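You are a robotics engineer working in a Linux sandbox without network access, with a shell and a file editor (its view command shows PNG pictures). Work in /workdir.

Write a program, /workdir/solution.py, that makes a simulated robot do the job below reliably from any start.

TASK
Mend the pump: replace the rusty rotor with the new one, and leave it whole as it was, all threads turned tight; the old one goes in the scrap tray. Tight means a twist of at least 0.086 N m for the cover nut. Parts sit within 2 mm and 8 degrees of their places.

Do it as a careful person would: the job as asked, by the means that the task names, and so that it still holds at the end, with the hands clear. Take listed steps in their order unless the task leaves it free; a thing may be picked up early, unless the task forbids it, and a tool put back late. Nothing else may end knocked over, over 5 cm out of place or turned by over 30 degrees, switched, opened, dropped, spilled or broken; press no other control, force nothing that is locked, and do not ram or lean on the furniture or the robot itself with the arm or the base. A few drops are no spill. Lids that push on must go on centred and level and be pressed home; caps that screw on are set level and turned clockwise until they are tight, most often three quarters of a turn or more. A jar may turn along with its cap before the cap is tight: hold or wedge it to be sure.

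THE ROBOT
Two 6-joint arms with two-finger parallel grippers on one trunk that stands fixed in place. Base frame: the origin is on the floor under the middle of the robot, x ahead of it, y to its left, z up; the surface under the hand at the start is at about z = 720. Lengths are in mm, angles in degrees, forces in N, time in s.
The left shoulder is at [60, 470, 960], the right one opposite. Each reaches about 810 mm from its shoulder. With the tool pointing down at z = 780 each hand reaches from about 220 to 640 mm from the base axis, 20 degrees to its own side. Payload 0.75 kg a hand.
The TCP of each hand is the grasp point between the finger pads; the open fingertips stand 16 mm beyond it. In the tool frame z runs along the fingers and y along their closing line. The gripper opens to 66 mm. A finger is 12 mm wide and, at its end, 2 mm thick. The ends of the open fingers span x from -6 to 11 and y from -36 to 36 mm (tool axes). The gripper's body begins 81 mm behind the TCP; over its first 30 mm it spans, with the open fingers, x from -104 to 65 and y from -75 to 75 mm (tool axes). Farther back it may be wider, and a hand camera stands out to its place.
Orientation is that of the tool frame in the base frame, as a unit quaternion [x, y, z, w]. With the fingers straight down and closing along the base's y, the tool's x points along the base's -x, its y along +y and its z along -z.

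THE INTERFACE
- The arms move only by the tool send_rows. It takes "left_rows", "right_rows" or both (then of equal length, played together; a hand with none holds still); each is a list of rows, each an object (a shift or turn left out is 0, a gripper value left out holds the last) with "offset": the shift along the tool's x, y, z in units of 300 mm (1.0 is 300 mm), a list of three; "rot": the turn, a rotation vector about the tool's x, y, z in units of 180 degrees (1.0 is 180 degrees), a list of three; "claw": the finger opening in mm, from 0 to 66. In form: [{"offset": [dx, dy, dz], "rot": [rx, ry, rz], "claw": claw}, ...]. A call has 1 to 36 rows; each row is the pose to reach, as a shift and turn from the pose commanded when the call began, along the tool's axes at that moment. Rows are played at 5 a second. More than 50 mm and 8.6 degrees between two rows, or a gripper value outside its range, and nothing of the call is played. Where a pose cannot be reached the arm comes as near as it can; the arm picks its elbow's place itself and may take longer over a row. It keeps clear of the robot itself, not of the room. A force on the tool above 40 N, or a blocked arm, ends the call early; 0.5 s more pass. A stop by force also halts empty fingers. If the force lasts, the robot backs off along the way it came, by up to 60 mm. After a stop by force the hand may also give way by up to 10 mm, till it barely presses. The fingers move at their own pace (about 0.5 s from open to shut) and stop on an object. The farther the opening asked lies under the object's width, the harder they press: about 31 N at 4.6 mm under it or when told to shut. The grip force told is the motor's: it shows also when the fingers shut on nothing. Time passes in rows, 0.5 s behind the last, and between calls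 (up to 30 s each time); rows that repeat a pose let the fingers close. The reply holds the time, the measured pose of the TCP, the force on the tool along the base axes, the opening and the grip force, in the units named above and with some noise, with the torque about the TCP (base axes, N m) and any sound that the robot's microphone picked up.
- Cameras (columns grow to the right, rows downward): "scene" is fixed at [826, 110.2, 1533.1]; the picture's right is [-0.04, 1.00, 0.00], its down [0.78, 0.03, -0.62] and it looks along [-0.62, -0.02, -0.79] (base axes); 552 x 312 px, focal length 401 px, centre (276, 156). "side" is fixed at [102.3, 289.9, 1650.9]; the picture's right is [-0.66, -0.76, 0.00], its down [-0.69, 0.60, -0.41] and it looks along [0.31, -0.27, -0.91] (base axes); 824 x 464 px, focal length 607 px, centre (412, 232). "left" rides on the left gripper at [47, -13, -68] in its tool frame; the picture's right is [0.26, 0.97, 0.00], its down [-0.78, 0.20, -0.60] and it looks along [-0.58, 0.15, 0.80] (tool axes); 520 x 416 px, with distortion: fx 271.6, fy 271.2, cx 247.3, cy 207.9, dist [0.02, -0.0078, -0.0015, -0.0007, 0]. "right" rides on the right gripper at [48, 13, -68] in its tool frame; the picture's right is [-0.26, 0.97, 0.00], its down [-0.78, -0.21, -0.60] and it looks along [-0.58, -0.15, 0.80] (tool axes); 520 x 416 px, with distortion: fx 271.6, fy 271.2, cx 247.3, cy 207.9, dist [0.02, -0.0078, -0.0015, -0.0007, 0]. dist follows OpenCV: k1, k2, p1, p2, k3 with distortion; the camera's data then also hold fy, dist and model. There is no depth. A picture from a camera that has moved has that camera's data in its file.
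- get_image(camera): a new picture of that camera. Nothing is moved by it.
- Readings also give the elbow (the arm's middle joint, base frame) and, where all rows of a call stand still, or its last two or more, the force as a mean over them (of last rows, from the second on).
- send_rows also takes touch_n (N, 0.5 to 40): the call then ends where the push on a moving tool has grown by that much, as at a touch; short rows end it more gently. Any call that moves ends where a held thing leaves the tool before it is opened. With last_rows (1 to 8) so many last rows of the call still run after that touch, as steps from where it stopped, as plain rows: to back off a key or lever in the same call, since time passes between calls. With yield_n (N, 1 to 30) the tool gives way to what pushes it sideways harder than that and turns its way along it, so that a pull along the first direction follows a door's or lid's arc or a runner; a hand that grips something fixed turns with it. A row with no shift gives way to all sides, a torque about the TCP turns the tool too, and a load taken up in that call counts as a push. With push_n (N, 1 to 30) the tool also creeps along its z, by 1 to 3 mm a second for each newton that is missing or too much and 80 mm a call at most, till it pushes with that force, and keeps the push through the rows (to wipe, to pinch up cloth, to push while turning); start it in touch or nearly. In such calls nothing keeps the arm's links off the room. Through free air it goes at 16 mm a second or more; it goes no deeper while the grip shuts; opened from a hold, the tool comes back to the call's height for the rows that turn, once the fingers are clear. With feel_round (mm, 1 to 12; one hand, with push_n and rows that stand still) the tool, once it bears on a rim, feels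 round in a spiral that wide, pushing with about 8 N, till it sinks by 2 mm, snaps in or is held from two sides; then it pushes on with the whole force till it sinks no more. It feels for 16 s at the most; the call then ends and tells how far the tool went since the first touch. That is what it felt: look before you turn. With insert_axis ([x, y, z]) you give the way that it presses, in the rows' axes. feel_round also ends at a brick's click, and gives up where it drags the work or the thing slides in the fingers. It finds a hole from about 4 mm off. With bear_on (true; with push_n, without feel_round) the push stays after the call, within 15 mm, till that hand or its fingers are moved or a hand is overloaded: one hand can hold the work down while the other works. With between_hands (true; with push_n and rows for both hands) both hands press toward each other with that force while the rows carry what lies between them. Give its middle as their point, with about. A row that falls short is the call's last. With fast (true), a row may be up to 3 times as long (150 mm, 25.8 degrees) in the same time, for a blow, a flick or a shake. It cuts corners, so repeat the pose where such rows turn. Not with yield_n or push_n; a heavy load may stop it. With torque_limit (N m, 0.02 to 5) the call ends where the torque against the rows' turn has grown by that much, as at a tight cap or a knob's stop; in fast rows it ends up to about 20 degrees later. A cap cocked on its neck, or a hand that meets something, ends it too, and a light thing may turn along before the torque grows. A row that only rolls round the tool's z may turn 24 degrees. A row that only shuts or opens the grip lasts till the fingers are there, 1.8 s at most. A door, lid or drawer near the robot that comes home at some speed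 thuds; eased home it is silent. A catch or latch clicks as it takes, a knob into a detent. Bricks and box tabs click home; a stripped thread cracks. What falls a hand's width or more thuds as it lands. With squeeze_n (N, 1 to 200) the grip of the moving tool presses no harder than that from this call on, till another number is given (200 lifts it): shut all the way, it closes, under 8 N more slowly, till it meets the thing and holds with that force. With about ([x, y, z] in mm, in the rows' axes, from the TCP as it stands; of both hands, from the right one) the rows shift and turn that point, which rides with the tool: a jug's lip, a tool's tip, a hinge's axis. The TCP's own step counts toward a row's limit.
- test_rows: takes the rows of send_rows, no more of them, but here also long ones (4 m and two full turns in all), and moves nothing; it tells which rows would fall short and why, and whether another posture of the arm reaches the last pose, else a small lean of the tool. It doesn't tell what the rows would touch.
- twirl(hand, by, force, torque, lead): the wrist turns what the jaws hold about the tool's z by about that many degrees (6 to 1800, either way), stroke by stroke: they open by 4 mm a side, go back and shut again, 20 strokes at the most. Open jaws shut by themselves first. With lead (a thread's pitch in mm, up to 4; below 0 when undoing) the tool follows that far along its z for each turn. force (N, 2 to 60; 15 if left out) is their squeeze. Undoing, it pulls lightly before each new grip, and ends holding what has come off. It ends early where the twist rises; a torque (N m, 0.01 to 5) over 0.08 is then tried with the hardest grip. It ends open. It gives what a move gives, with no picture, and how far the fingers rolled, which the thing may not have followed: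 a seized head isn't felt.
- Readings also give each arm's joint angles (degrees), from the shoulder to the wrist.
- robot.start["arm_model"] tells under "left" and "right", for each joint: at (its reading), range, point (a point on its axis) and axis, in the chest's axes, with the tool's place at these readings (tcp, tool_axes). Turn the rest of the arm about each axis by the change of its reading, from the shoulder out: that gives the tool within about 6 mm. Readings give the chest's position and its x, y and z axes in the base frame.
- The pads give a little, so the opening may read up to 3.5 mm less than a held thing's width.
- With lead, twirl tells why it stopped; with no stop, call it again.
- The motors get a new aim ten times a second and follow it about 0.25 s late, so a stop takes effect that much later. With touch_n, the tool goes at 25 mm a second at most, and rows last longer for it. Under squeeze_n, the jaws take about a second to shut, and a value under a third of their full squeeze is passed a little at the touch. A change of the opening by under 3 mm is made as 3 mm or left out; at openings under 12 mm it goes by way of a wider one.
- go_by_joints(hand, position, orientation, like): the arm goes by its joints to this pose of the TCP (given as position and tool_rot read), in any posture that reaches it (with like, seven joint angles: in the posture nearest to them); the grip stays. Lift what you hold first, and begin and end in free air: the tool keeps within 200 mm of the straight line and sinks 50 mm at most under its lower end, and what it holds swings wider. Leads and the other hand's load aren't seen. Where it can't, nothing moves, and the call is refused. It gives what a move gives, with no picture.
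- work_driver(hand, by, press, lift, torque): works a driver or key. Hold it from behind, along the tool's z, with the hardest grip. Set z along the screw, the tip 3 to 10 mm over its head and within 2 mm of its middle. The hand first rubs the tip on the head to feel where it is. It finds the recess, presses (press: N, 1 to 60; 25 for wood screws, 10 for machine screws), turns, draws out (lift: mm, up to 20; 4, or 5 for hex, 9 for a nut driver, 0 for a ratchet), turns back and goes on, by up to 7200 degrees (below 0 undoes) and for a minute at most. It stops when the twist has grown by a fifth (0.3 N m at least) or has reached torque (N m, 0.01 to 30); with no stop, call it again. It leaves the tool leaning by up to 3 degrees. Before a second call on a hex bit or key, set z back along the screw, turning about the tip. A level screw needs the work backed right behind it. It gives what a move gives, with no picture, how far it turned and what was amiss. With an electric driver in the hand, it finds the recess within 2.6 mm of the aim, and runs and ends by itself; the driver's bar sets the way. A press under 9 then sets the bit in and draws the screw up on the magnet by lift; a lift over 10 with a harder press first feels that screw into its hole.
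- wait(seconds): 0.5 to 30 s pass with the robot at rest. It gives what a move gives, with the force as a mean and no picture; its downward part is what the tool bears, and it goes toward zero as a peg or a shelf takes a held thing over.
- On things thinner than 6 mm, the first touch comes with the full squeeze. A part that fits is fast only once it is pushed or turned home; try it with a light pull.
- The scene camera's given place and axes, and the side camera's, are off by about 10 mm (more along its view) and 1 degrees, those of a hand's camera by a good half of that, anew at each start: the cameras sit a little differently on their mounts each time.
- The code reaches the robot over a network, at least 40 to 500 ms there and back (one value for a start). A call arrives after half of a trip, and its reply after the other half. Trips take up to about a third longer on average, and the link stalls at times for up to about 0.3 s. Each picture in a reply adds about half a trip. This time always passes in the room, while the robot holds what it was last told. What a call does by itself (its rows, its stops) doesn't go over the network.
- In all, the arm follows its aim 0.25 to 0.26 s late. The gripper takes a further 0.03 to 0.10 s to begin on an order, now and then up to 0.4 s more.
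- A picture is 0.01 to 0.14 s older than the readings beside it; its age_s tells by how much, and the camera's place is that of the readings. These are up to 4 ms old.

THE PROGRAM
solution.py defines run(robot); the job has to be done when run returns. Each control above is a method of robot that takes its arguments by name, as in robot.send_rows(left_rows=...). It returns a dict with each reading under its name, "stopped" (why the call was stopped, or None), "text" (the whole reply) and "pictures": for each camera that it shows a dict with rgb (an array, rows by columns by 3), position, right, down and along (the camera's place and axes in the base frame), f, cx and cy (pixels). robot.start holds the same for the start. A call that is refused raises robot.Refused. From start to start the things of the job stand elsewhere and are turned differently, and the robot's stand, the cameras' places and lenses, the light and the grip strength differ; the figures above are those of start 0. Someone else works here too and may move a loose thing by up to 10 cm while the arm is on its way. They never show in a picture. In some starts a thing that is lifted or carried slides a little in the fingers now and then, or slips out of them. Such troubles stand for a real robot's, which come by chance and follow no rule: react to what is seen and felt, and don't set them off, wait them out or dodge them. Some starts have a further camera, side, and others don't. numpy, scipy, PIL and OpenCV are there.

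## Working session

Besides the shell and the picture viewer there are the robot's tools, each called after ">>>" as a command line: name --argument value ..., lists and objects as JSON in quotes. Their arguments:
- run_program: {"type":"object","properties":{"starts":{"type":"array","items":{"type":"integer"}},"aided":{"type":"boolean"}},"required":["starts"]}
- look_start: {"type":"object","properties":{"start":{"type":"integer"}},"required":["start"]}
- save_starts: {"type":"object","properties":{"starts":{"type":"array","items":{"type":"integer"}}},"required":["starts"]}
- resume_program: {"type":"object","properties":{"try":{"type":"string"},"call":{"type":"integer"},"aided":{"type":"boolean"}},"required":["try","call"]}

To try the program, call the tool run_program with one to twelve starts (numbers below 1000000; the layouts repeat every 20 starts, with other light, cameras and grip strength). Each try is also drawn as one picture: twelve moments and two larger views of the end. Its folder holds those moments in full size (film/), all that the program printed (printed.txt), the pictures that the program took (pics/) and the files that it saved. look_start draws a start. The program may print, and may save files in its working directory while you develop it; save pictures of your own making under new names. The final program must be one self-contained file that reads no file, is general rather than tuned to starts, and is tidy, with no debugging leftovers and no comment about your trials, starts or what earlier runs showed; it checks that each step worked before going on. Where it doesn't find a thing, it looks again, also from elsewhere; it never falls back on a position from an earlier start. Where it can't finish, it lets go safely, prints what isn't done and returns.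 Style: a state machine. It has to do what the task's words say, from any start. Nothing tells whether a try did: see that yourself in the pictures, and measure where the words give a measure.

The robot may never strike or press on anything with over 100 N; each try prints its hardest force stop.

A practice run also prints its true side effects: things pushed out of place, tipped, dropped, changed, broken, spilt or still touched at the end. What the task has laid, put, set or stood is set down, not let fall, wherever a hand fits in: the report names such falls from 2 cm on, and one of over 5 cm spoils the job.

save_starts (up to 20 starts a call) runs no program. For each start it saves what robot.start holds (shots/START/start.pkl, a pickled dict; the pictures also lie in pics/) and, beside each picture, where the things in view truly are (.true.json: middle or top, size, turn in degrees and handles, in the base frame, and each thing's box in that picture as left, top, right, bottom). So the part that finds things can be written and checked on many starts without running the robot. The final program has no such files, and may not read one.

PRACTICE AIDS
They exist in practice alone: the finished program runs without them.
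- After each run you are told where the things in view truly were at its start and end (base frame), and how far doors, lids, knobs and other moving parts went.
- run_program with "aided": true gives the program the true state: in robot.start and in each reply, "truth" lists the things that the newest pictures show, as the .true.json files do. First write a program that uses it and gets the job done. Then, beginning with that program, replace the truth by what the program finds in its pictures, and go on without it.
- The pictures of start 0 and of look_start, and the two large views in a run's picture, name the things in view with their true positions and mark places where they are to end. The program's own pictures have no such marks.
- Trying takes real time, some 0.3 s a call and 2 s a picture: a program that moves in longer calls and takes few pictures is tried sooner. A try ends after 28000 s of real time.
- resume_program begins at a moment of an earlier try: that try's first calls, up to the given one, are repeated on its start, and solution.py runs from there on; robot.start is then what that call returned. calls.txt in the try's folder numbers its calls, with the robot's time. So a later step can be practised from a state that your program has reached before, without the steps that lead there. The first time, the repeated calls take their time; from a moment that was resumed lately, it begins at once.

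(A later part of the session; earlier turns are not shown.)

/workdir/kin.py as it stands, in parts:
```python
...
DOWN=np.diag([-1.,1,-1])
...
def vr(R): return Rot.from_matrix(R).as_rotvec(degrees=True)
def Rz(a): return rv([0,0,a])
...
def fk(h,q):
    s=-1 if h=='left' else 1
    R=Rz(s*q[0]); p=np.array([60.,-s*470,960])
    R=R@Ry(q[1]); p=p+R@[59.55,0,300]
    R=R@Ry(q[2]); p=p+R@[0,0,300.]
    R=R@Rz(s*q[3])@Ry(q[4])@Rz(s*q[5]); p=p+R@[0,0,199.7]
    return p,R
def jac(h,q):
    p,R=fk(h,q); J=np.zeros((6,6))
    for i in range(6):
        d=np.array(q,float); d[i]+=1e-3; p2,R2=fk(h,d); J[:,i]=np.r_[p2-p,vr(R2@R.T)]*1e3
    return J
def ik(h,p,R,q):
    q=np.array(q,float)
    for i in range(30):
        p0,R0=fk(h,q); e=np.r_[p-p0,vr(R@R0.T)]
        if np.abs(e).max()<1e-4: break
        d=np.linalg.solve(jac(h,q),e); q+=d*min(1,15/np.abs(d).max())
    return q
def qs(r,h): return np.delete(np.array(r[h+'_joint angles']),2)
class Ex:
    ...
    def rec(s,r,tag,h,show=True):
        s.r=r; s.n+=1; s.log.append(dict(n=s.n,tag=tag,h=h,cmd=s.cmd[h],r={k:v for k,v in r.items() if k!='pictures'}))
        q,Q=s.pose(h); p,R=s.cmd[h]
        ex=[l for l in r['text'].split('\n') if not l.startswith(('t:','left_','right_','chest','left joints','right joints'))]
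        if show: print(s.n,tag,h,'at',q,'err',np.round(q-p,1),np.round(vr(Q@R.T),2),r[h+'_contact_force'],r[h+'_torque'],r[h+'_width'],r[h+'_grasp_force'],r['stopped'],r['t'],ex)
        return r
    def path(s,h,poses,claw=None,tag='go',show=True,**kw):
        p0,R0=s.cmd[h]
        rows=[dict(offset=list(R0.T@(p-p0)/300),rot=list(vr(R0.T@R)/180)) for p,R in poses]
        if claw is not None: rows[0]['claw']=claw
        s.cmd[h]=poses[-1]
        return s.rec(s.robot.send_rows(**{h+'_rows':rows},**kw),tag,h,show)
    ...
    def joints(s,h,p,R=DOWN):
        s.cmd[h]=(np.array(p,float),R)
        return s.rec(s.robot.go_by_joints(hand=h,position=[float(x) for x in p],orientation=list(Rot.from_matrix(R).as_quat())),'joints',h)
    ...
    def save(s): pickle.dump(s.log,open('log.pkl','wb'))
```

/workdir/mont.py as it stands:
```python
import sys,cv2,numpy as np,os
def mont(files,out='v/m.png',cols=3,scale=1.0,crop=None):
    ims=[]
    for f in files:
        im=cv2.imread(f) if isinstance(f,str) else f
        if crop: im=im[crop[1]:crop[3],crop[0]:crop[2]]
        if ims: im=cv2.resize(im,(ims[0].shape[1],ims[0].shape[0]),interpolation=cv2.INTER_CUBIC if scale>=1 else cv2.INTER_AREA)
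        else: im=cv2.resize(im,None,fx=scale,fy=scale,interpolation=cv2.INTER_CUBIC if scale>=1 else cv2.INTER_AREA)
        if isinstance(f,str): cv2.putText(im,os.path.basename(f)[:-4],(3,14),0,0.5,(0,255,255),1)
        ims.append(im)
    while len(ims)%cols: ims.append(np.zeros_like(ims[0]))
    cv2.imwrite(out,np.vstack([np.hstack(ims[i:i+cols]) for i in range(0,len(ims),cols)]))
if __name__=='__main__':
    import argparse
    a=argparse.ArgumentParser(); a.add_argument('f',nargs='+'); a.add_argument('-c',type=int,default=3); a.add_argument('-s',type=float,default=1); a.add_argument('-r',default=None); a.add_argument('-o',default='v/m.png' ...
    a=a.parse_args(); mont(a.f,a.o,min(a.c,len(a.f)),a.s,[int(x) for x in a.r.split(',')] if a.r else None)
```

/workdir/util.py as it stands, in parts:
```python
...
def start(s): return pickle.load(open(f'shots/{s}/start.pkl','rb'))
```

>>> run_program --starts '[1,9,14,3]' --aided true

```text
start 1: the program ran to its end; ended at 253 s after 244 calls; force stops 0; side effects: none; picture: runs/004_start1/film.png
truly, at the start (base frame, mm): rotor middle [383.0, -211.0, 751.0], turned 112.0 degrees; pump cover middle [320.0, 20.0, 786.0], turned -90.0 degrees; cover nut middle [320.0, 68.0, 788.0], turned -90.0 degrees; cover nut middle [320.0, -28.0, 788.0], turned -90.0 degrees; rusty rotor middle [320.0, 20.0, 781.0], turned -90.0 degrees; scrap top [360.0, 190.0, 724.0], turned -90.0 degrees; scrap tray middle [360.0, 190.0, 735.0], turned -90.0 degrees; rotor rest middle [426.0, -181.0, 731.0], turned -129.0 degrees; kitchen roll middle [570.0, 220.0, 835.0], turned 90.0 degrees; leaflet middle [584.0, -62.0, 853.0], turned -90.0 degrees; folded blue shorts middle [279.0, -462.0, 744.0], turned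 -89.0 degrees; folded blue shorts middle [283.0, -458.0, 728.0], turned -91.0 degrees
truly, at the end (base frame, mm): rotor middle [383.0, -211.0, 751.0], turned 112.0 degrees; pump cover middle [320.0, 20.0, 786.0], turned -90.0 degrees; cover nut middle [320.0, 68.0, 788.0], turned -90.0 degrees; cover nut middle [320.0, -28.0, 788.0], turned -90.0 degrees; rusty rotor middle [320.0, 20.0, 781.0], turned -90.0 degrees; scrap top [360.0, 190.0, 724.0], turned -90.0 degrees; rotor rest middle [426.0, -181.0, 731.0], turned -129.0 degrees; leaflet middle [584.0, -62.0, 853.0], turned -90.0 degrees; scrap tray middle [360.0, 190.0, 735.0], turned -90.0 degrees; kitchen roll middle [570.0, 220.0, 835.0], turned 90.0 degrees; folded blue shorts middle [279.0, -462.0, 744.0], turned -89.0 degrees; folded blue shorts middle [283.0, -458.0, 728.0], turned -91.0 degrees
0 []
123 joints left at [ 333.   347.4 1021.3] err [ 3.  -2.6 -8.7] [0.46 1.26 0.11] [4.6, -2.1, 1.2] [-0.08, -0.11, 0.0] 65.9 0.0 None 127.5 []
124 joints right at [308.9 -33.3 879.3] err [-1.1 -5.3 -5.7] [-1.15  0.69 -0.11] [-3.3, -5.4, -0.7] [-0.19, 0.05, 0.0] 65.9 0.2 None 129.2 []
125 go right at [309.2 -32.9 878.8] err [-0.8 -4.9 -6.2] [-1.15  0.69 -0.11] [-3.0, -4.6, 0.6] [-0.16, 0.07, 0.03] 65.9 0.0 None 130.2 []
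127 go right at [308.9 -32.1 879. ] err [-1.1 -4.1 -6. ] [-1.03  0.69 -0.23] [-2.6, -5.1, 0.3] [-0.05, 0.03, 0.02] 50.0 0.0 None 131.8 []
129 go right at [309.2 -31.6 879. ] err [-0.8 -3.6 -6. ] [-1.03  0.57 -0.23] [-4.2, -6.0, -0.4] [0.06, 0.04, 0.0] 35.1 0.0 None 133.4 []
131 go right at [309.2 -31.1 878.7] err [-0.8 -3.1 -6.3] [-0.92  0.57 -0.23] [-0.2, -1.0, 1.9] [-0.18, 0.09, 0.04] 20.0 0.0 None 135.0 []
133 go right at [309.  -30.9 878.5] err [-1.  -2.9 -6.5] [-1.03  0.46 -0.23] [-1.2, -4.0, 0.2] [-0.02, 0.08, 0.01] 10.0 0.1 None 136.6 []
135 go right at [308.6 -30.7 878.5] err [-1.4 -2.7 -6.5] [-0.92  0.57 -0.34] [0.0, -1.4, 0.6] [-0.11, 0.02, 0.02] 0.0 20.7 None 138.2 []
137 go right at [308.5 -30.6 878.3] err [-1.5 -2.6 -6.7] [-0.92  0.57 -0.11] [-0.4, -0.3, 1.0] [-0.13, 0.05, 0.03] 65.9 0.1 None 139.8 []
138 go right at [308.8 -30.7 878. ] err [-1.2 -2.7 -7. ] [-0.91  0.59  0.05] [-1.5, 0.0, 0.5] [-0.09, 0.02, 0.02] 65.9 0.1 None 142.2 []
140 go right at [309.1 -30.7 877.6] err [-0.9 -2.7 -7.4] [-0.86  0.58 -0.34] [-2.6, -2.5, 0.6] [0.01, 0.03, -0.02] 65.9 0.1 None 144.8 []
142 go right at [308.4 -30.3 877.3] err [-1.6 -2.3 -7.7] [-0.89  0.57  0.27] [-1.3, -3.6, 0.3] [0.05, 0.03, 0.02] 65.9 0.1 None 149.6 []
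144 go right at [305.9 -31.5 861.2] err [ -4.1  -3.5 -23.8] [-2.48  1.29 -0.18] [4.2, 6.2, -1.6] [-0.15, 0.07, 0.05] 65.9 0.1 None 152.0 []
146 go right at [309.2 -31.  878.9] err [-0.8 -3.  -6.1] [-0.71  0.64  0.14] [-2.5, -5.6, -0.1] [0.19, 0.0, 0.03] 65.9 0.0 None 154.0 []
148 go right at [307.7 -30.5 878.9] err [-2.3 -2.5 -6.1] [-0.69  0.46  0.11] [-3.4, -6.4, 0.1] [0.1, -0.13, -0.01] 65.9 0.0 None 155.6 []
150 joints right at [307.6 -30.9 888.6] err [ -2.4  -2.9 -16.4] [-1.6   0.92  0.11] [-3.0, -3.3, -1.8] [0.12, -0.08, -0.01] 65.9 0.0 None 156.6 []
151 go right at [309.3 -28.8 864.2] err [-0.7 -0.8 -0.8] [-0.34  0.34  0.11] [0.7, 0.5, 2.2] [-0.19, 0.05, 0.04] 65.9 0.1 None 157.7 []
244 go right at [281.5 -57.6 903.4] err [  1.5   0.4 -21.6] [-1.95  1.15 -0.23] [4.1, 6.1, -1.1] [0.18, -0.04, 0.0] 65.9 0.1 None 252.8 []

start 9: the program ran to its end; ended at 237 s after 244 calls; force stops 0; side effects: none; picture: runs/004_start9/film.png
truly, at the start (base frame, mm): rotor middle [448.0, -33.0, 751.0], turned 47.0 degrees; pump cover middle [320.0, 20.0, 786.0], turned -90.0 degrees; cover nut middle [320.0, 68.0, 788.0], turned -90.0 degrees; cover nut middle [320.0, -28.0, 788.0], turned -90.0 degrees; rusty rotor middle [320.0, 20.0, 781.0], turned -90.0 degrees; scrap top [360.0, 190.0, 724.0], turned -90.0 degrees; rotor rest middle [390.0, -150.0, 731.0], turned -90.0 degrees; leaflet middle [584.0, -62.0, 853.0], turned -90.0 degrees; scrap tray middle [360.0, 190.0, 735.0], turned -90.0 degrees; kitchen roll middle [570.0, 220.0, 835.0], turned 90.0 degrees; folded blue shorts middle [279.0, -462.0, 744.0], turned -89.0 degrees; folded blue shorts middle [283.0, -458.0, 728.0], turned -91.0 degrees
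truly, at the end (base frame, mm): rotor middle [448.0, -33.0, 751.0], turned 47.0 degrees; pump cover middle [320.0, 20.0, 786.0], turned -90.0 degrees; cover nut middle [320.0, 68.0, 788.0], turned -90.0 degrees; cover nut middle [320.0, -28.0, 788.0], turned -90.0 degrees; rusty rotor middle [320.0, 20.0, 781.0], turned -90.0 degrees; scrap top [360.0, 190.0, 724.0], turned -90.0 degrees; rotor rest middle [390.0, -150.0, 731.0], turned -90.0 degrees; leaflet middle [584.0, -62.0, 853.0], turned -90.0 degrees; scrap tray middle [360.0, 190.0, 735.0], turned -90.0 degrees; kitchen roll middle [570.0, 220.0, 835.0], turned 90.0 degrees; folded blue shorts middle [279.0, -462.0, 744.0], turned -89.0 degrees; folded blue shorts middle [283.0, -458.0, 728.0], turned -91.0 degrees
ints left at [ 333.   347.5 1021.8] err [ 3.  -2.5 -8.2] [0.34 1.03 0.  ] [4.8, -2.6, 0.8] [-0.09, -0.12, -0.01] 66.0 0.0 None 120.0 []
124 joints right at [308.1 -33.7 877.9] err [-1.9 -5.7 -7.1] [-1.03  0.92 -0.11] [-3.6, -6.0, -0.1] [-0.13, 0.08, 0.03] 66.0 0.1 None 121.6 []
125 go right at [308.4 -33.3 877.7] err [-1.6 -5.3 -7.3] [-1.03  0.8  -0.11] [-2.6, -5.6, 0.2] [-0.12, 0.09, 0.01] 66.0 0.1 None 122.6 []
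127 go right at [309.6 -31.1 877.8] err [-0.4 -3.1 -7.2] [-1.03  0.46 -0.23] [-3.5, -6.4, -0.7] [0.15, -0.04, 0.01] 49.9 0.0 None 124.0 []
129 go right at [309.5 -31.  877.7] err [-0.5 -3.  -7.3] [-0.92  0.46 -0.23] [-1.6, -1.5, 1.0] [-0.07, -0.01, 0.03] 35.1 0.0 None 125.4 []
131 go right at [309.3 -30.9 877.5] err [-0.7 -2.9 -7.5] [-0.92  0.57 -0.23] [-0.6, -0.2, 0.7] [-0.06, -0.03, 0.01] 20.0 0.1 None 126.9 []
133 go right at [309.2 -30.8 877.4] err [-0.8 -2.8 -7.6] [-0.92  0.57 -0.23] [-0.6, -2.0, 0.6] [-0.05, -0.01, 0.02] 9.9 0.0 None 128.3 []
135 go right at [309.1 -30.7 877.3] err [-0.9 -2.7 -7.7] [-0.92  0.57 -0.23] [-1.8, -1.9, -0.4] [0.02, -0.03, -0.01] 0.0 24.0 None 129.8 []
137 go right at [309.3 -30.8 877.3] err [-0.7 -2.8 -7.7] [-1.03  0.57 -0.23] [-0.6, -2.3, 0.0] [0.02, -0.03, 0.01] 66.0 0.0 None 131.0 []
138 go right at [309.3 -30.6 877.4] err [-0.7 -2.6 -7.6] [-0.91  0.59 -0.2 ] [-3.2, -5.4, 0.8] [0.14, -0.09, -0.02] 66.0 0.1 None 133.4 []
140 go right at [309.2 -30.5 877.3] err [-0.8 -2.5 -7.7] [-0.95  0.65 -0.34] [-1.1, -2.4, 0.4] [0.03, 0.0, -0.02] 66.0 0.1 None 135.8 []
142 go right at [308.9 -30.3 877.1] err [-1.1 -2.3 -7.9] [-1.    0.61  0.12] [-1.0, -2.1, 0.1] [0.02, -0.03, -0.02] 66.0 0.0 None 140.4 []
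144 go right at [307.2 -31.2 863.9] err [ -2.8  -3.2 -21.1] [-2.37  1.38  0.07] [3.4, 6.0, -0.7] [-0.15, 0.05, 0.03] 66.0 0.0 None 142.7 []
146 go right at [309.5 -31.6 877.8] err [-0.5 -3.6 -7.2] [-0.91  0.75 -0.12] [-1.2, -3.1, 0.8] [0.02, 0.04, 0.0] 66.0 0.0 None 144.3 []
148 go right at [307.5 -30.3 878.2] err [-2.5 -2.3 -6.8] [-1.03  0.34  0.11] [-3.7, -5.6, -0.5] [0.17, -0.12, 0.0] 66.0 0.0 None 145.8 []
150 joints right at [306.9 -31.6 886.7] err [ -3.1  -3.6 -18.3] [-2.06  0.92  0.  ] [-2.0, -2.9, -1.3] [0.13, -0.09, 0.01] 66.0 0.0 None 146.7 []
151 go right at [308.7 -29.  862.8] err [-1.3 -1.  -2.2] [-0.69  0.23  0.11] [0.6, 2.6, 2.4] [-0.15, 0.08, 0.03] 66.0 0.0 None 147.6 []
244 go right at [281.8 -58.7 905.3] err [  1.8  -0.7 -19.7] [-1.83  1.03 -0.11] [3.3, 5.8, -0.5] [0.09, -0.1, 0.01] 66.0 0.0 None 237.4 []

start 14: the program ran to its end; ended at 241 s after 244 calls; force stops 0; side effects: none; picture: runs/004_start14/film.png
truly, at the start (base frame, mm): rotor middle [384.0, -250.0, 751.0], turned -53.0 degrees; pump cover middle [370.0, -30.0, 786.0], turned -90.0 degrees; cover nut middle [370.0, 18.0, 788.0], turned -90.0 degrees; cover nut middle [370.0, -78.0, 788.0], turned -90.0 degrees; rusty rotor middle [370.0, -30.0, 781.0], turned -90.0 degrees; scrap top [410.0, 140.0, 724.0], turned -90.0 degrees; rotor rest middle [440.0, -200.0, 731.0], turned -90.0 degrees; scrap tray middle [410.0, 140.0, 735.0], turned -90.0 degrees; kitchen roll middle [620.0, 170.0, 835.0], turned 90.0 degrees; leaflet middle [634.0, -112.0, 853.0], turned -90.0 degrees; folded blue shorts middle [329.0, -512.0, 744.0], turned -89.0 degrees; folded blue shorts middle [334.0, -508.0, 728.0], turned -91.0 degrees
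truly, at the end (base frame, mm): rotor middle [384.0, -250.0, 751.0], turned -53.0 degrees; pump cover middle [370.0, -30.0, 786.0], turned -90.0 degrees; cover nut middle [370.0, 18.0, 788.0], turned -90.0 degrees; cover nut middle [370.0, -78.0, 788.0], turned -90.0 degrees; rusty rotor middle [370.0, -30.0, 781.0], turned -90.0 degrees; scrap top [410.0, 140.0, 724.0], turned -90.0 degrees; rotor rest middle [440.0, -200.0, 731.0], turned -90.0 degrees; leaflet middle [634.0, -112.0, 853.0], turned -90.0 degrees; scrap tray middle [410.0, 140.0, 735.0], turned -90.0 degrees; kitchen roll middle [620.0, 170.0, 835.0], turned 90.0 degrees; folded blue shorts middle [329.0, -512.0, 744.0], turned -89.0 degrees; folded blue shorts middle [334.0, -508.0, 728.0], turned -91.0 degrees
ft at [ 332.2  296.5 1020.8] err [ 2.2 -3.5 -9.2] [0.57 1.15 0.11] [4.6, -2.9, 1.4] [-0.12, -0.11, 0.03] 65.5 0.1 None 122.2 []
124 joints right at [357.8 -83.4 879.3] err [-2.2 -5.4 -5.7] [-1.26  0.92  0.11] [-3.4, -4.7, 0.7] [-0.08, 0.11, 0.0] 65.9 0.0 None 123.8 []
125 go right at [357.9 -82.5 878.6] err [-2.1 -4.5 -6.4] [-1.26  0.8   0.  ] [-3.4, -4.9, 1.3] [-0.13, 0.09, -0.01] 65.9 0.1 None 124.8 []
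127 go right at [358.7 -81.  878.4] err [-1.3 -3.  -6.6] [-0.69  0.57  0.  ] [-0.6, -1.3, 1.0] [-0.12, 0.08, 0.0] 49.9 0.0 None 126.1 []
129 go right at [358.9 -81.2 878.3] err [-1.1 -3.2 -6.7] [-0.69  0.46  0.11] [-1.6, -1.3, 1.0] [-0.03, 0.05, 0.02] 35.1 0.1 None 127.6 []
131 go right at [358.6 -80.8 878.2] err [-1.4 -2.8 -6.8] [-0.8   0.34  0.11] [-0.9, -1.2, -0.2] [-0.01, 0.04, -0.01] 19.9 0.1 None 129.1 []
133 go right at [358.3 -80.2 878.2] err [-1.7 -2.2 -6.8] [-0.69  0.57  0.  ] [-0.6, -0.8, 1.6] [-0.1, 0.04, -0.01] 10.1 0.2 None 130.5 []
135 go right at [358.6 -80.4 878.1] err [-1.4 -2.4 -6.9] [-0.69  0.46  0.  ] [-1.2, -1.3, 0.7] [-0.01, 0.03, 0.01] 0.0 21.3 None 131.8 []
137 go right at [358.4 -80.2 878. ] err [-1.6 -2.2 -7. ] [-0.69  0.57  0.  ] [-0.9, -2.3, 0.2] [-0.03, 0.05, -0.04] 65.5 0.0 None 133.1 []
138 go right at [358.7 -80.6 877.8] err [-1.3 -2.6 -7.2] [-0.86  0.48 -0.46] [-0.3, -1.2, 1.2] [-0.03, 0.04, 0.0] 65.5 0.1 None 135.5 []
140 go right at [358.8 -80.6 877.6] err [-1.2 -2.6 -7.4] [-0.78  0.5  -0.18] [-0.9, -1.5, 0.2] [-0.01, 0.07, -0.05] 65.5 0.1 None 138.0 []
142 go right at [358.5 -80.3 877.4] err [-1.5 -2.3 -7.6] [-0.78  0.53  0.38] [-1.2, -1.3, -0.5] [0.08, -0.04, -0.02] 65.5 0.1 None 142.7 []
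144 go right at [356.5 -80.7 863.9] err [ -3.5  -2.7 -21.1] [-2.02  1.72  0.11] [4.2, 5.4, -0.2] [-0.09, 0.11, 0.05] 65.5 0.1 None 144.9 []
146 go right at [357.7 -82.9 873.8] err [ -2.3  -4.9 -11.2] [-1.02  1.11 -0.13] [-2.7, -3.5, -0.3] [0.12, -0.04, 0.02] 65.5 0.0 None 146.6 []
148 go right at [357.  -80.3 878.7] err [-3.  -2.3 -6.3] [-0.69  0.34  0.  ] [-5.1, -5.7, -0.2] [0.08, -0.11, 0.01] 65.5 0.1 None 148.1 []
150 joints right at [356.5 -81.3 887.7] err [ -3.5  -3.3 -17.3] [-1.6   1.15 -0.11] [-2.5, -2.6, -1.4] [0.07, -0.1, 0.01] 65.5 0.0 None 149.0 []
151 go right at [359.  -78.4 862.7] err [-1.  -0.4 -2.3] [-0.46  0.11  0.  ] [1.8, 1.3, 1.8] [-0.13, 0.04, -0.03] 65.5 0.0 None 150.0 []
244 go right at [ 331.9 -107.8  906.7] err [  1.9   0.2 -18.3] [-1.6   1.15  0.  ] [3.8, 4.3, -0.8] [0.16, -0.04, 0.02] 65.5 0.0 None 241.1 []

start 3: the program ran to its end; ended at 300 s after 244 calls; force stops 0; side effects: none; picture: runs/004_start3/film.png
truly, at the start (base frame, mm): rotor middle [425.0, -210.0, 751.0], turned 125.0 degrees; pump cover middle [420.0, 20.0, 786.0], turned -90.0 degrees; cover nut middle [420.0, 68.0, 788.0], turned -90.0 degrees; cover nut middle [420.0, -28.0, 788.0], turned -90.0 degrees; rusty rotor middle [420.0, 20.0, 781.0], turned -90.0 degrees; scrap top [460.0, 190.0, 724.0], turned -90.0 degrees; rotor rest middle [490.0, -150.0, 731.0], turned -90.0 degrees; leaflet middle [684.0, -62.0, 853.0], turned -90.0 degrees; scrap tray middle [460.0, 190.0, 735.0], turned -90.0 degrees; folded blue shorts middle [379.0, -462.0, 744.0], turned -89.0 degrees; folded blue shorts middle [383.0, -458.0, 728.0], turned -91.0 degrees; kitchen roll middle [670.0, 220.0, 835.0], turned 90.0 degrees
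truly, at the end (base frame, mm): rotor middle [425.0, -210.0, 751.0], turned 125.0 degrees; pump cover middle [420.0, 20.0, 786.0], turned -90.0 degrees; cover nut middle [420.0, 68.0, 788.0], turned -90.0 degrees; cover nut middle [420.0, -28.0, 788.0], turned -90.0 degrees; rusty rotor middle [420.0, 20.0, 781.0], turned -90.0 degrees; scrap top [460.0, 190.0, 724.0], turned -90.0 degrees; rotor rest middle [490.0, -150.0, 731.0], turned -90.0 degrees; leaflet middle [684.0, -62.0, 853.0], turned -90.0 degrees; scrap tray middle [460.0, 190.0, 735.0], turned -90.0 degrees; kitchen roll middle [670.0, 220.0, 835.0], turned 90.0 degrees; folded blue shorts middle [379.0, -462.0, 744.0], turned -89.0 degrees; folded blue shorts middle [383.0, -458.0, 728.0], turned -91.0 degrees
s left at [ 333.3  347.1 1022.3] err [ 3.3 -2.9 -7.7] [0.57 1.15 0.11] [4.7, -2.7, 0.7] [-0.07, -0.13, -0.03] 65.8 0.1 None 151.4 []
124 joints right at [409.1 -31.1 878.1] err [-0.9 -3.1 -6.9] [-0.57  0.46  0.23] [-5.7, -7.4, -1.1] [0.07, -0.1, 0.03] 66.0 0.1 None 153.5 []
125 go right at [409.2 -30.7 877.9] err [-0.8 -2.7 -7.1] [-0.57  0.46  0.23] [-6.5, -6.7, -0.5] [0.08, -0.1, 0.01] 66.0 0.0 None 154.8 []
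127 go right at [409.2 -30.6 877.8] err [-0.8 -2.6 -7.2] [-0.8   0.57  0.23] [-5.4, -7.7, -0.4] [0.12, -0.09, 0.03] 50.0 0.1 None 156.8 []
129 go right at [409.2 -30.4 877.7] err [-0.8 -2.4 -7.3] [-0.8   0.57  0.23] [-2.8, -3.6, 0.4] [-0.05, 0.02, -0.01] 35.0 0.0 None 158.8 []
131 go right at [409.1 -30.3 877.5] err [-0.9 -2.3 -7.5] [-0.8   0.57  0.23] [-2.6, -3.7, 1.2] [-0.04, -0.01, 0.0] 20.0 0.2 None 160.9 []
133 go right at [409.  -30.  877.1] err [-1.  -2.  -7.9] [-0.92  0.69 -0.11] [2.5, 2.1, 1.0] [-0.06, 0.0, -0.02] 10.0 0.1 None 162.9 []
135 go right at [409.1 -29.9 877. ] err [-0.9 -1.9 -8. ] [-0.92  0.69 -0.11] [-4.3, -5.8, -0.6] [0.06, -0.06, 0.02] 0.0 21.0 None 164.9 []
137 go right at [409.  -29.8 877. ] err [-1.  -1.8 -8. ] [-0.92  0.69 -0.11] [-0.9, -0.1, -0.5] [-0.01, -0.05, 0.03] 65.8 0.0 None 167.2 []
138 go right at [408.8 -29.8 877.3] err [-1.2 -1.8 -7.7] [-0.9   0.84 -0.46] [-3.1, -5.5, 0.5] [0.05, -0.04, -0.04] 65.8 0.1 None 169.8 []
140 go right at [408.6 -29.5 877.1] err [-1.4 -1.5 -7.9] [-0.88  0.74 -0.34] [-4.1, -5.6, -1.9] [0.06, -0.06, 0.0] 65.8 0.1 None 172.8 []
142 go right at [409.1 -29.  878.1] err [-0.9 -1.  -6.9] [-0.7   0.74  0.38] [-1.5, -1.5, 1.1] [-0.07, 0.03, 0.03] 65.8 0.0 None 178.0 []
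144 go right at [406.3 -31.3 856.1] err [ -3.7  -3.3 -28.9] [-2.6   2.11 -0.19] [6.4, 6.4, -1.0] [-0.14, 0.05, 0.04] 65.8 0.1 None 180.9 []
146 go right at [408.  -30.4 872.9] err [ -2.   -2.4 -12.1] [-0.92  0.86 -0.01] [-1.6, -2.5, -0.6] [0.11, -0.01, 0.01] 65.8 0.1 None 183.1 []
148 go right at [408.1 -29.6 878.6] err [-1.9 -1.6 -6.4] [-0.92  0.23 -0.34] [-6.4, -7.9, -0.6] [0.1, -0.1, -0.02] 65.8 0.0 None 185.2 []
150 joints right at [407.6 -30.2 891.3] err [ -2.4  -2.2 -13.7] [-1.26  0.57 -0.23] [-4.9, -6.2, -1.0] [0.09, -0.1, -0.01] 65.8 0.1 None 186.6 []
151 go right at [408.7 -29.3 862.1] err [-1.3 -1.3 -2.9] [-0.69  0.11 -0.34] [0.8, 1.3, 2.0] [-0.15, 0.05, 0.0] 65.8 0.1 None 187.8 []
244 go right at [381.3 -61.6 900.6] err [  1.3  -3.6 -24.4] [-2.06  1.72  0.23] [5.6, 6.6, -1.2] [0.12, -0.12, 0.02] 65.8 0.0 None 300.1 []
```

```bash
cd /workdir; cat > t4.py <<'E'
from kin import *
np.set_printoptions(linewidth=250,suppress=True,precision=2)
def qfine(r,h):
    q=qs(r,h); p,R=fk(h,q); J=jac(h,q); e=np.r_[r[h+'_position']-p,vr(Rot.from_quat(r[h+'_tool_rot']).as_matrix()@R.T)]
    W=np.array([10,10,10,20,20,20.]); A=np.r_[J*W[:,None],np.eye(6)*20]
    return q+np.linalg.lstsq(A,np.r_[e*W,np.zeros(6)],rcond=None)[0]
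for s,h in ((1,'left'),(9,'right'),(3,'right')):
  L=pickle.load(open(f'runs/004_start{s}/log.pkl','rb')); print('==',s,h)
  for j in (4,0,2,1):
    E=[e for e in L if e['tag']==f'ramp{j}' and e['h']==h]
    Q=np.array([qfine(e['r'],h) for e in E]); C=np.array([ik(h,*e['cmd'],q) for e,q in zip(E,Q)])
    print(j,'dq',' '.join('%d'%x for x in np.round(100*np.diff(Q[:,j]))),'| band',(Q-C)[:,j].min().round(2),(Q-C)[:,j].max().round(2),'others',np.diff(Q,axis=0).std(0))
E
python3 t4.py;  P=runs/004_start9/pics; Q=runs/004_start14/pics; python3 mont.py $(ls $P/*right.png | sed -n '2p;5p;7p') $(ls $Q/*right.png | sed -n '2p;5p;7p') -c 3 -s 1
```

```text
== 1 left
4 dq -3 10 7 1 -1 3 -1 -1 2 -1 -43 0 1 -1 -1 0 -1 1 3 -1 0 0 0 | band -0.21 0.32 others [0.02 0.01 0.05 0.04 0.09 0.04]
0 dq 0 -1 3 0 0 2 0 1 -2 -1 -2 -1 -10 -9 -1 -2 -1 -1 -1 -2 2 0 1 | band -0.19 0.08 others [0.03 0.01 0.02 0.02 0.02 0.03]
2 dq 1 4 60 1 0 2 -18 -5 -16 -1 -76 -7 -19 -15 3 -7 6 17 1 | band -0.17 1.01 others [0.02 0.02 0.24 0.05 0.21 0.03]
1 dq -1 21 21 47 14 2 1 1 1 -2 0 -3 -5 -3 -28 -32 -26 -6 -2 -1 -3 -1 0 | band 0.08 2.74 others [0.02 0.16 0.03 0.08 0.09 0.05]
== 9 right
4 dq -5 -17 -1 -3 -4 8 0 1 2 -6 0 -1 3 -49 3 1 -1 0 -1 0 -1 0 -1 | band -0.35 0.35 others [0.01 0.02 0.05 0.04 0.11 0.01]
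0 dq 1 0 3 0 7 1 1 0 0 -1 0 -8 -5 0 -4 -5 0 -1 0 0 0 0 0 | band -0.16 0.11 others [0.03 0.01 0.02 0.01 0.02 0.03]
2 dq 4 3 24 22 1 -18 -19 -4 -46 -2 -29 -16 -31 -3 -1 6 3 41 1 | band -0.13 0.46 others [0.03 0.02 0.2  0.1  0.13 0.05]
1 dq 3 14 59 4 39 10 -2 1 4 0 -2 -20 -3 -33 -27 -22 -29 -9 -1 -2 -3 -1 1 | band 0.26 2.74 others [0.02 0.2  0.12 0.08 0.17 0.03]
== 3 right
4 dq 0 1 48 -1 0 1 -4 0 2 1 -1 -67 0 0 -1 -1 7 -19 -8 0 -1 -9 -2 | band -0.44 0.57 others [0.02 0.1  0.19 0.08 0.18 0.11]
0 dq 0 1 2 7 9 -1 0 1 0 -1 -6 -1 0 -1 -5 -5 -3 -1 -1 -1 0 0 0 | band -0.2 0.16 others [0.03 0.02 0.07 0.01 0.02 0.02]
2 dq -1 -1 7 -9 0 -21 -64 -23 -23 3 -30 -7 -59 -34 -13 28 63 10 -5 | band -0.52 1.21 others [0.01 0.02 0.28 0.02 0.18 0.01]
1 dq 1 5 18 57 39 3 0 1 -3 1 -2 -1 -27 -6 -12 -48 -25 -4 0 -5 -1 -4 -2 | band 0.23 3.13 others [0.01 0.2  0.32 0.06 0.25 0.02]
```

View /workdir/v/m.png

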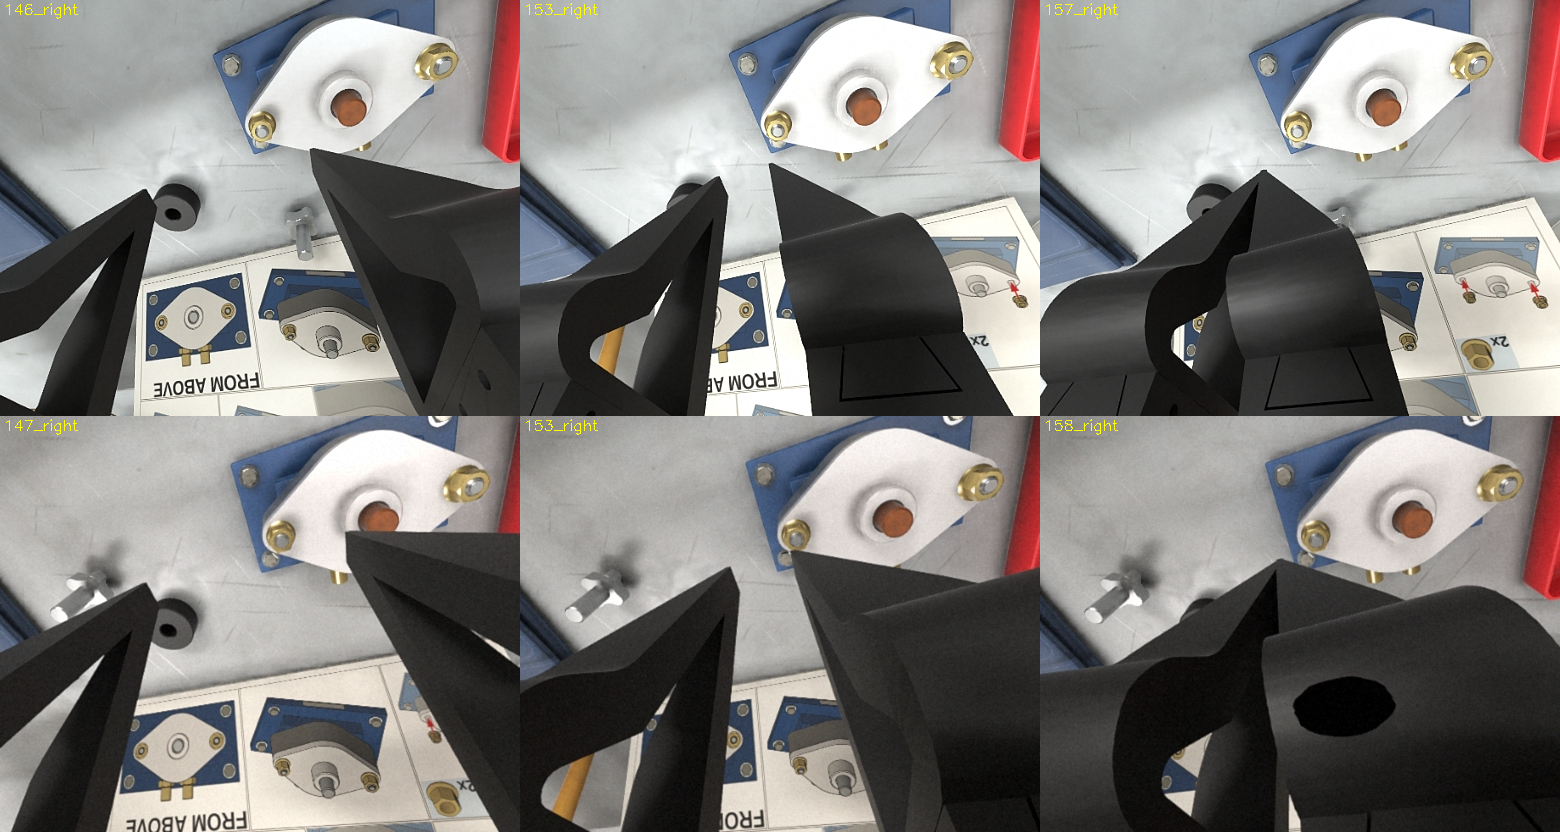

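```bash
cd /workdir
cat kin.py - > solution.py <<'E'
def run(robot):
    E=Ex(robot); h='right'; rng=np.random.default_rng(0)
    P=np.array([340.,-170,850]) if robot.start['right_position'][0]<350 else np.array([420,-28,860.])
    E.rec0=E.rec; E.rec=lambda r,t,h,show=False:E.rec0(r,t,h,False)
    E.joints('left',[330,330,1030]); E.joints(h,P+[0,0,30])
    for i in range(8):
        T=P+rng.uniform(-3,3,3)
        E.path(h,[(T+[0,0,z],DOWN) for z in (35,35,24,14,7,3,1,0)],tag='A0')
        for k in (1,2,3): E.rec(robot.wait(seconds=2),f'A{k}',h)
    for name,amp,seq in (('B',[.3,0,1,.7,.7,0],[1,-1,.7,-.7,.45,-.45,.25,-.25,0]),('C',[.4,2.2,1.4,.8,.8,0],[1,1,-.85,-.85,.7,.7,-.6,-.6,.5,.5,-.4,-.4,.3,-.3,.15,0]),('D',[.4,0,1,.8,.8,0],[1,1,.5,0]),('E',[0]*6,[0,0])):
        for i in range(10):
            T=P+rng.uniform(-2,2,3)*[1,1,name=='C']; q=ik(h,T,DOWN,qs(E.r,h))
            E.path(h,[fk(h,q+a*np.array(amp)*[1,1,-1,1,1,1]) for a in seq],tag=name+'0')
            E.rec(robot.wait(seconds=3),name+'1',h)
    for i in range(2):
        E.path(h,[(P+[0,0,z],DOWN) for z in (45,45,34,24,17,13,11,10)],tag='F0')
        for k in range(10): E.path(h,[(P+[0,0,9-k],DOWN)],tag='F1')
    E.save()
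E
cat > t5.py <<'E'
from kin import *; import glob,sys
np.set_printoptions(linewidth=250,suppress=True,precision=2)
def qfine(r,h):
    q=qs(r,h); p,R=fk(h,q); J=jac(h,q); e=np.r_[r[h+'_position']-p,vr(Rot.from_quat(r[h+'_tool_rot']).as_matrix()@R.T)]
    W=np.array([10,10,10,20,20,20.]); A=np.r_[J*W[:,None],np.eye(6)*20]
    return q+np.linalg.lstsq(A,np.r_[e*W,np.zeros(6)],rcond=None)[0]
for f in sorted(glob.glob('runs/005*/log.pkl')):
  L=pickle.load(open(f,'rb')); h='right'; print(f)
  for tag in sorted({e['tag'] for e in L}-{'joints'}):
    E=[e for e in L if e['tag']==tag]
    Q=np.array([qfine(e['r'],h) for e in E]); C=np.array([ik(h,*e['cmd'],q) for e,q in zip(E,Q)]); D=np.array([(e['r'][h+'_position']-e['cmd'][0])@Rz(Q[0,0]) for e in E])
    print(tag,D.mean(0),D.std(0),(Q-C).mean(0),(Q-C).std(0))
  print(D.T)
E
```

```text
(no output)
```

>>> run_program --starts '[9,3]'

```text
start 9: the program ran to its end; ended at 328 s after 136 calls; force stops 0; side effects: none; picture: runs/005_start9/film.png
truly, at the start (base frame, mm): rotor middle [448.0, -33.0, 751.0], turned 47.0 degrees; pump cover middle [320.0, 20.0, 786.0], turned -90.0 degrees; cover nut middle [320.0, 68.0, 788.0], turned -90.0 degrees; cover nut middle [320.0, -28.0, 788.0], turned -90.0 degrees; rusty rotor middle [320.0, 20.0, 781.0], turned -90.0 degrees; scrap top [360.0, 190.0, 724.0], turned -90.0 degrees; rotor rest middle [390.0, -150.0, 731.0], turned -90.0 degrees; leaflet middle [584.0, -62.0, 853.0], turned -90.0 degrees; scrap tray middle [360.0, 190.0, 735.0], turned -90.0 degrees; kitchen roll middle [570.0, 220.0, 835.0], turned 90.0 degrees; folded blue shorts middle [279.0, -462.0, 744.0], turned -89.0 degrees; folded blue shorts middle [283.0, -458.0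, 728.0], turned -91.0 degrees
truly, at the end (base frame, mm): rotor middle [448.0, -33.0, 751.0], turned 47.0 degrees; pump cover middle [320.0, 20.0, 786.0], turned -90.0 degrees; cover nut middle [320.0, 68.0, 788.0], turned -90.0 degrees; cover nut middle [320.0, -28.0, 788.0], turned -90.0 degrees; rusty rotor middle [320.0, 20.0, 781.0], turned -90.0 degrees; scrap top [360.0, 190.0, 724.0], turned -90.0 degrees; rotor rest middle [390.0, -150.0, 731.0], turned -90.0 degrees; leaflet middle [584.0, -62.0, 853.0], turned -90.0 degrees; folded blue shorts middle [283.0, -458.0, 728.0], turned -91.0 degrees; folded blue shorts middle [279.0, -462.0, 744.0], turned -89.0 degrees; kitchen roll middle [570.0, 220.0, 835.0], turned 90.0 degrees; scrap tray middle [360.0, 190.0, 735.0], turned -90.0 degrees

start 3: the program ran to its end; ended at 361 s after 136 calls; force stops 0; side effects: none; picture: runs/005_start3/film.png
truly, at the start (base frame, mm): rotor middle [425.0, -210.0, 751.0], turned 125.0 degrees; pump cover middle [420.0, 20.0, 786.0], turned -90.0 degrees; cover nut middle [420.0, 68.0, 788.0], turned -90.0 degrees; cover nut middle [420.0, -28.0, 788.0], turned -90.0 degrees; rusty rotor middle [420.0, 20.0, 781.0], turned -90.0 degrees; scrap top [460.0, 190.0, 724.0], turned -90.0 degrees; rotor rest middle [490.0, -150.0, 731.0], turned -90.0 degrees; leaflet middle [684.0, -62.0, 853.0], turned -90.0 degrees; scrap tray middle [460.0, 190.0, 735.0], turned -90.0 degrees; folded blue shorts middle [379.0, -462.0, 744.0], turned -89.0 degrees; folded blue shorts middle [383.0, -458.0, 728.0], turned -91.0 degrees; kitchen roll middle [670.0, 220.0, 835.0], turned 90.0 degrees
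truly, at the end (base frame, mm): rotor middle [425.0, -210.0, 751.0], turned 125.0 degrees; pump cover middle [420.0, 20.0, 786.0], turned -90.0 degrees; cover nut middle [420.0, 68.0, 788.0], turned -90.0 degrees; cover nut middle [420.0, -28.0, 788.0], turned -90.0 degrees; rusty rotor middle [420.0, 20.0, 781.0], turned -90.0 degrees; scrap top [460.0, 190.0, 724.0], turned -90.0 degrees; rotor rest middle [490.0, -150.0, 731.0], turned -90.0 degrees; scrap tray middle [460.0, 190.0, 735.0], turned -90.0 degrees; leaflet middle [684.0, -62.0, 853.0], turned -90.0 degrees; kitchen roll middle [670.0, 220.0, 835.0], turned 90.0 degrees; folded blue shorts middle [383.0, -458.0, 728.0], turned -91.0 degrees; folded blue shorts middle [379.0, -462.0, 744.0], turned -89.0 degrees
```

```bash
cd /workdir; python3 t5.py
```

```text
runs/005_start3/log.pkl
A0 [-2.69  0.22 -8.99] [0.59 1.19 3.28] [ 0.01  0.88  0.06  0.04  0.24 -0.08] [0.11 0.42 0.33 0.03 0.21 0.15]
A1 [-2.89  0.15 -9.75] [0.56 1.03 3.05] [-0.    0.91  0.14  0.05  0.18 -0.08] [0.1  0.39 0.32 0.02 0.21 0.15]
A2 [ -3.04   0.1  -10.25] [0.61 1.01 2.79] [-0.01  0.93  0.19  0.04  0.15 -0.09] [0.09 0.36 0.32 0.04 0.2  0.16]
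A3 [ -3.22   0.1  -10.65] [0.55 0.92 2.6 ] [-0.01  0.95  0.24  0.06  0.13 -0.09] [0.09 0.35 0.32 0.03 0.2  0.16]
B0 [ -4.19  -0.18 -14.41] [0.89 0.33 3.02] [-0.03  1.2   0.49  0.02 -0.04 -0.05] [0.03 0.22 0.34 0.05 0.25 0.11]
B1 [ -3.86  -0.15 -14.03] [0.88 0.41 2.81] [-0.02  1.21  0.4   0.02 -0.03 -0.05] [0.04 0.2  0.36 0.05 0.25 0.1 ]
C0 [ -4.47  -0.64 -17.75] [0.84 0.77 3.7 ] [-0.07  1.78  0.02  0.01  0.28 -0.06] [0.08 0.32 0.26 0.04 0.27 0.09]
C1 [ -4.14  -0.52 -17.3 ] [0.77 0.7  3.54] [-0.06  1.77 -0.06  0.03  0.3  -0.05] [0.07 0.3  0.27 0.04 0.28 0.09]
D0 [ -3.54   2.28 -15.05] [1.32 0.59 4.37] [ 0.12  1.6  -0.15  0.3   0.34 -0.12] [0.06 0.33 0.54 0.08 0.33 0.11]
D1 [ -3.69   1.76 -15.35] [1.33 0.52 4.1 ] [ 0.09  1.58 -0.06  0.23  0.28 -0.1 ] [0.06 0.3  0.56 0.1  0.35 0.11]
E0 [ -3.91   1.12 -15.95] [0.85 1.19 2.54] [ 0.11  1.43  0.35 -0.   -0.08  0.04] [0.12 0.21 0.2  0.04 0.12 0.13]
E1 [ -3.74   1.05 -15.55] [0.89 0.98 2.51] [ 0.11  1.42  0.28 -0.01 -0.04  0.03] [0.1  0.19 0.2  0.04 0.12 0.12]
F0 [ -4.31   0.3  -18.65] [0.22 0.76 2.25] [ 0.04  1.86  0.05 -0.04  0.24 -0.08] [0.08 0.11 0.23 0.   0.25 0.01]
F1 [ -3.89   0.58 -16.02] [0.59 0.29 1.75] [ 0.06  1.61  0.01 -0.02  0.26 -0.09] [0.02 0.16 0.23 0.03 0.15 0.01]
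[[ -4.56  -4.69  -4.53  -4.3   -4.08  -4.    -3.77  -4.35  -4.13  -3.99  -3.38  -3.46  -3.46  -2.41  -3.18  -3.04  -3.41  -4.27  -4.35  -4.36]
 [ -0.1    0.05   0.18   0.37   0.42   0.48   0.67   0.59   0.64   0.62   0.99   0.92   0.92   0.74   0.89   0.88   0.7    0.65   0.59   0.45]
 [-20.5  -19.5  -18.6  -17.8  -17.   -16.   -15.   -16.1  -15.3  -14.4  -15.4  -16.1  -15.2  -14.3  -14.8  -14.   -14.5  -15.9  -15.   -15.  ]]
runs/005_start9/log.pkl
A0 [-0.56  0.66 -1.2 ] [0.42 0.54 0.5 ] [ 0.05  0.26 -0.16  0.11  0.31 -0.05] [0.07 0.09 0.11 0.03 0.11 0.08]
A1 [-1.03  0.58 -1.95] [0.44 0.54 0.32] [ 0.03  0.32 -0.07  0.11  0.26 -0.05] [0.07 0.07 0.11 0.02 0.07 0.08]
A2 [-1.43  0.56 -2.51] [0.4  0.53 0.28] [ 0.03  0.34  0.01  0.12  0.2  -0.05] [0.07 0.07 0.1  0.02 0.07 0.08]
A3 [-1.77  0.53 -3.02] [0.38 0.5  0.29] [ 0.03  0.39  0.06  0.12  0.18 -0.06] [0.07 0.07 0.1  0.02 0.06 0.08]
B0 [-3.    0.17 -6.02] [0.45 0.46 1.25] [ 0.05  0.63  0.36 -0.06 -0.16  0.01] [0.04 0.15 0.1  0.09 0.12 0.1 ]
B1 [-3.03  0.19 -6.12] [0.4  0.39 1.12] [ 0.05  0.64  0.35 -0.07 -0.16  0.  ] [0.05 0.13 0.09 0.09 0.1  0.1 ]
C0 [-4.3   0.32 -8.95] [0.59 0.44 0.6 ] [ 0.03  1.07  0.32  0.02  0.03 -0.07] [0.06 0.12 0.14 0.11 0.07 0.13]
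C1 [-3.91  0.35 -8.69] [0.49 0.4  0.65] [ 0.04  1.05  0.27  0.03  0.01 -0.07] [0.06 0.11 0.12 0.1  0.09 0.13]
D0 [-1.91  1.5  -5.43] [0.4  0.55 1.08] [ 0.13  0.8  -0.06  0.19  0.22  0.01] [0.13 0.19 0.14 0.24 0.14 0.19]
D1 [-2.49  1.21 -6.01] [0.26 0.48 0.92] [0.1  0.81 0.06 0.17 0.15 0.01] [0.14 0.17 0.13 0.25 0.14 0.19]
E0 [-3.76  0.99 -7.41] [0.56 1.25 0.37] [0.11 0.85 0.32 0.06 0.01 0.07] [0.17 0.11 0.15 0.04 0.07 0.17]
E1 [-3.69  0.96 -7.34] [0.25 1.   0.38] [0.11 0.85 0.3  0.06 0.01 0.08] [0.13 0.1  0.09 0.04 0.06 0.17]
F0 [-0.93  0.63 -0.6 ] [0.38 0.19 0.5 ] [ 0.08  0.13 -0.07  0.02  0.34  0.02] [0.04 0.13 0.09 0.02 0.   0.05]
F1 [-1.04  0.76 -1.08] [0.32 0.29 0.37] [ 0.09  0.19 -0.07  0.03  0.34  0.03] [0.04 0.08 0.07 0.02 0.04 0.05]
[[-0.41 -1.19 -1.05 -1.26 -1.39 -1.18 -1.46 -1.46 -1.33 -1.47 -1.24 -1.17 -1.02 -0.95 -0.95 -0.81 -0.82 -0.39 -0.75 -0.6 ]
 [ 0.44  0.25  0.25  0.47  0.76  0.68  0.69  0.69  0.54  0.41  1.03  0.96  1.24  1.02  1.02  1.16  0.88  1.    0.8   0.94]
 [-1.4  -1.2  -0.6  -1.1  -0.7  -1.5  -1.   -0.4  -0.9  -0.7  -0.5  -0.8  -1.5  -1.8  -1.3  -1.2  -1.   -1.4  -1.2  -1.4 ]]
```

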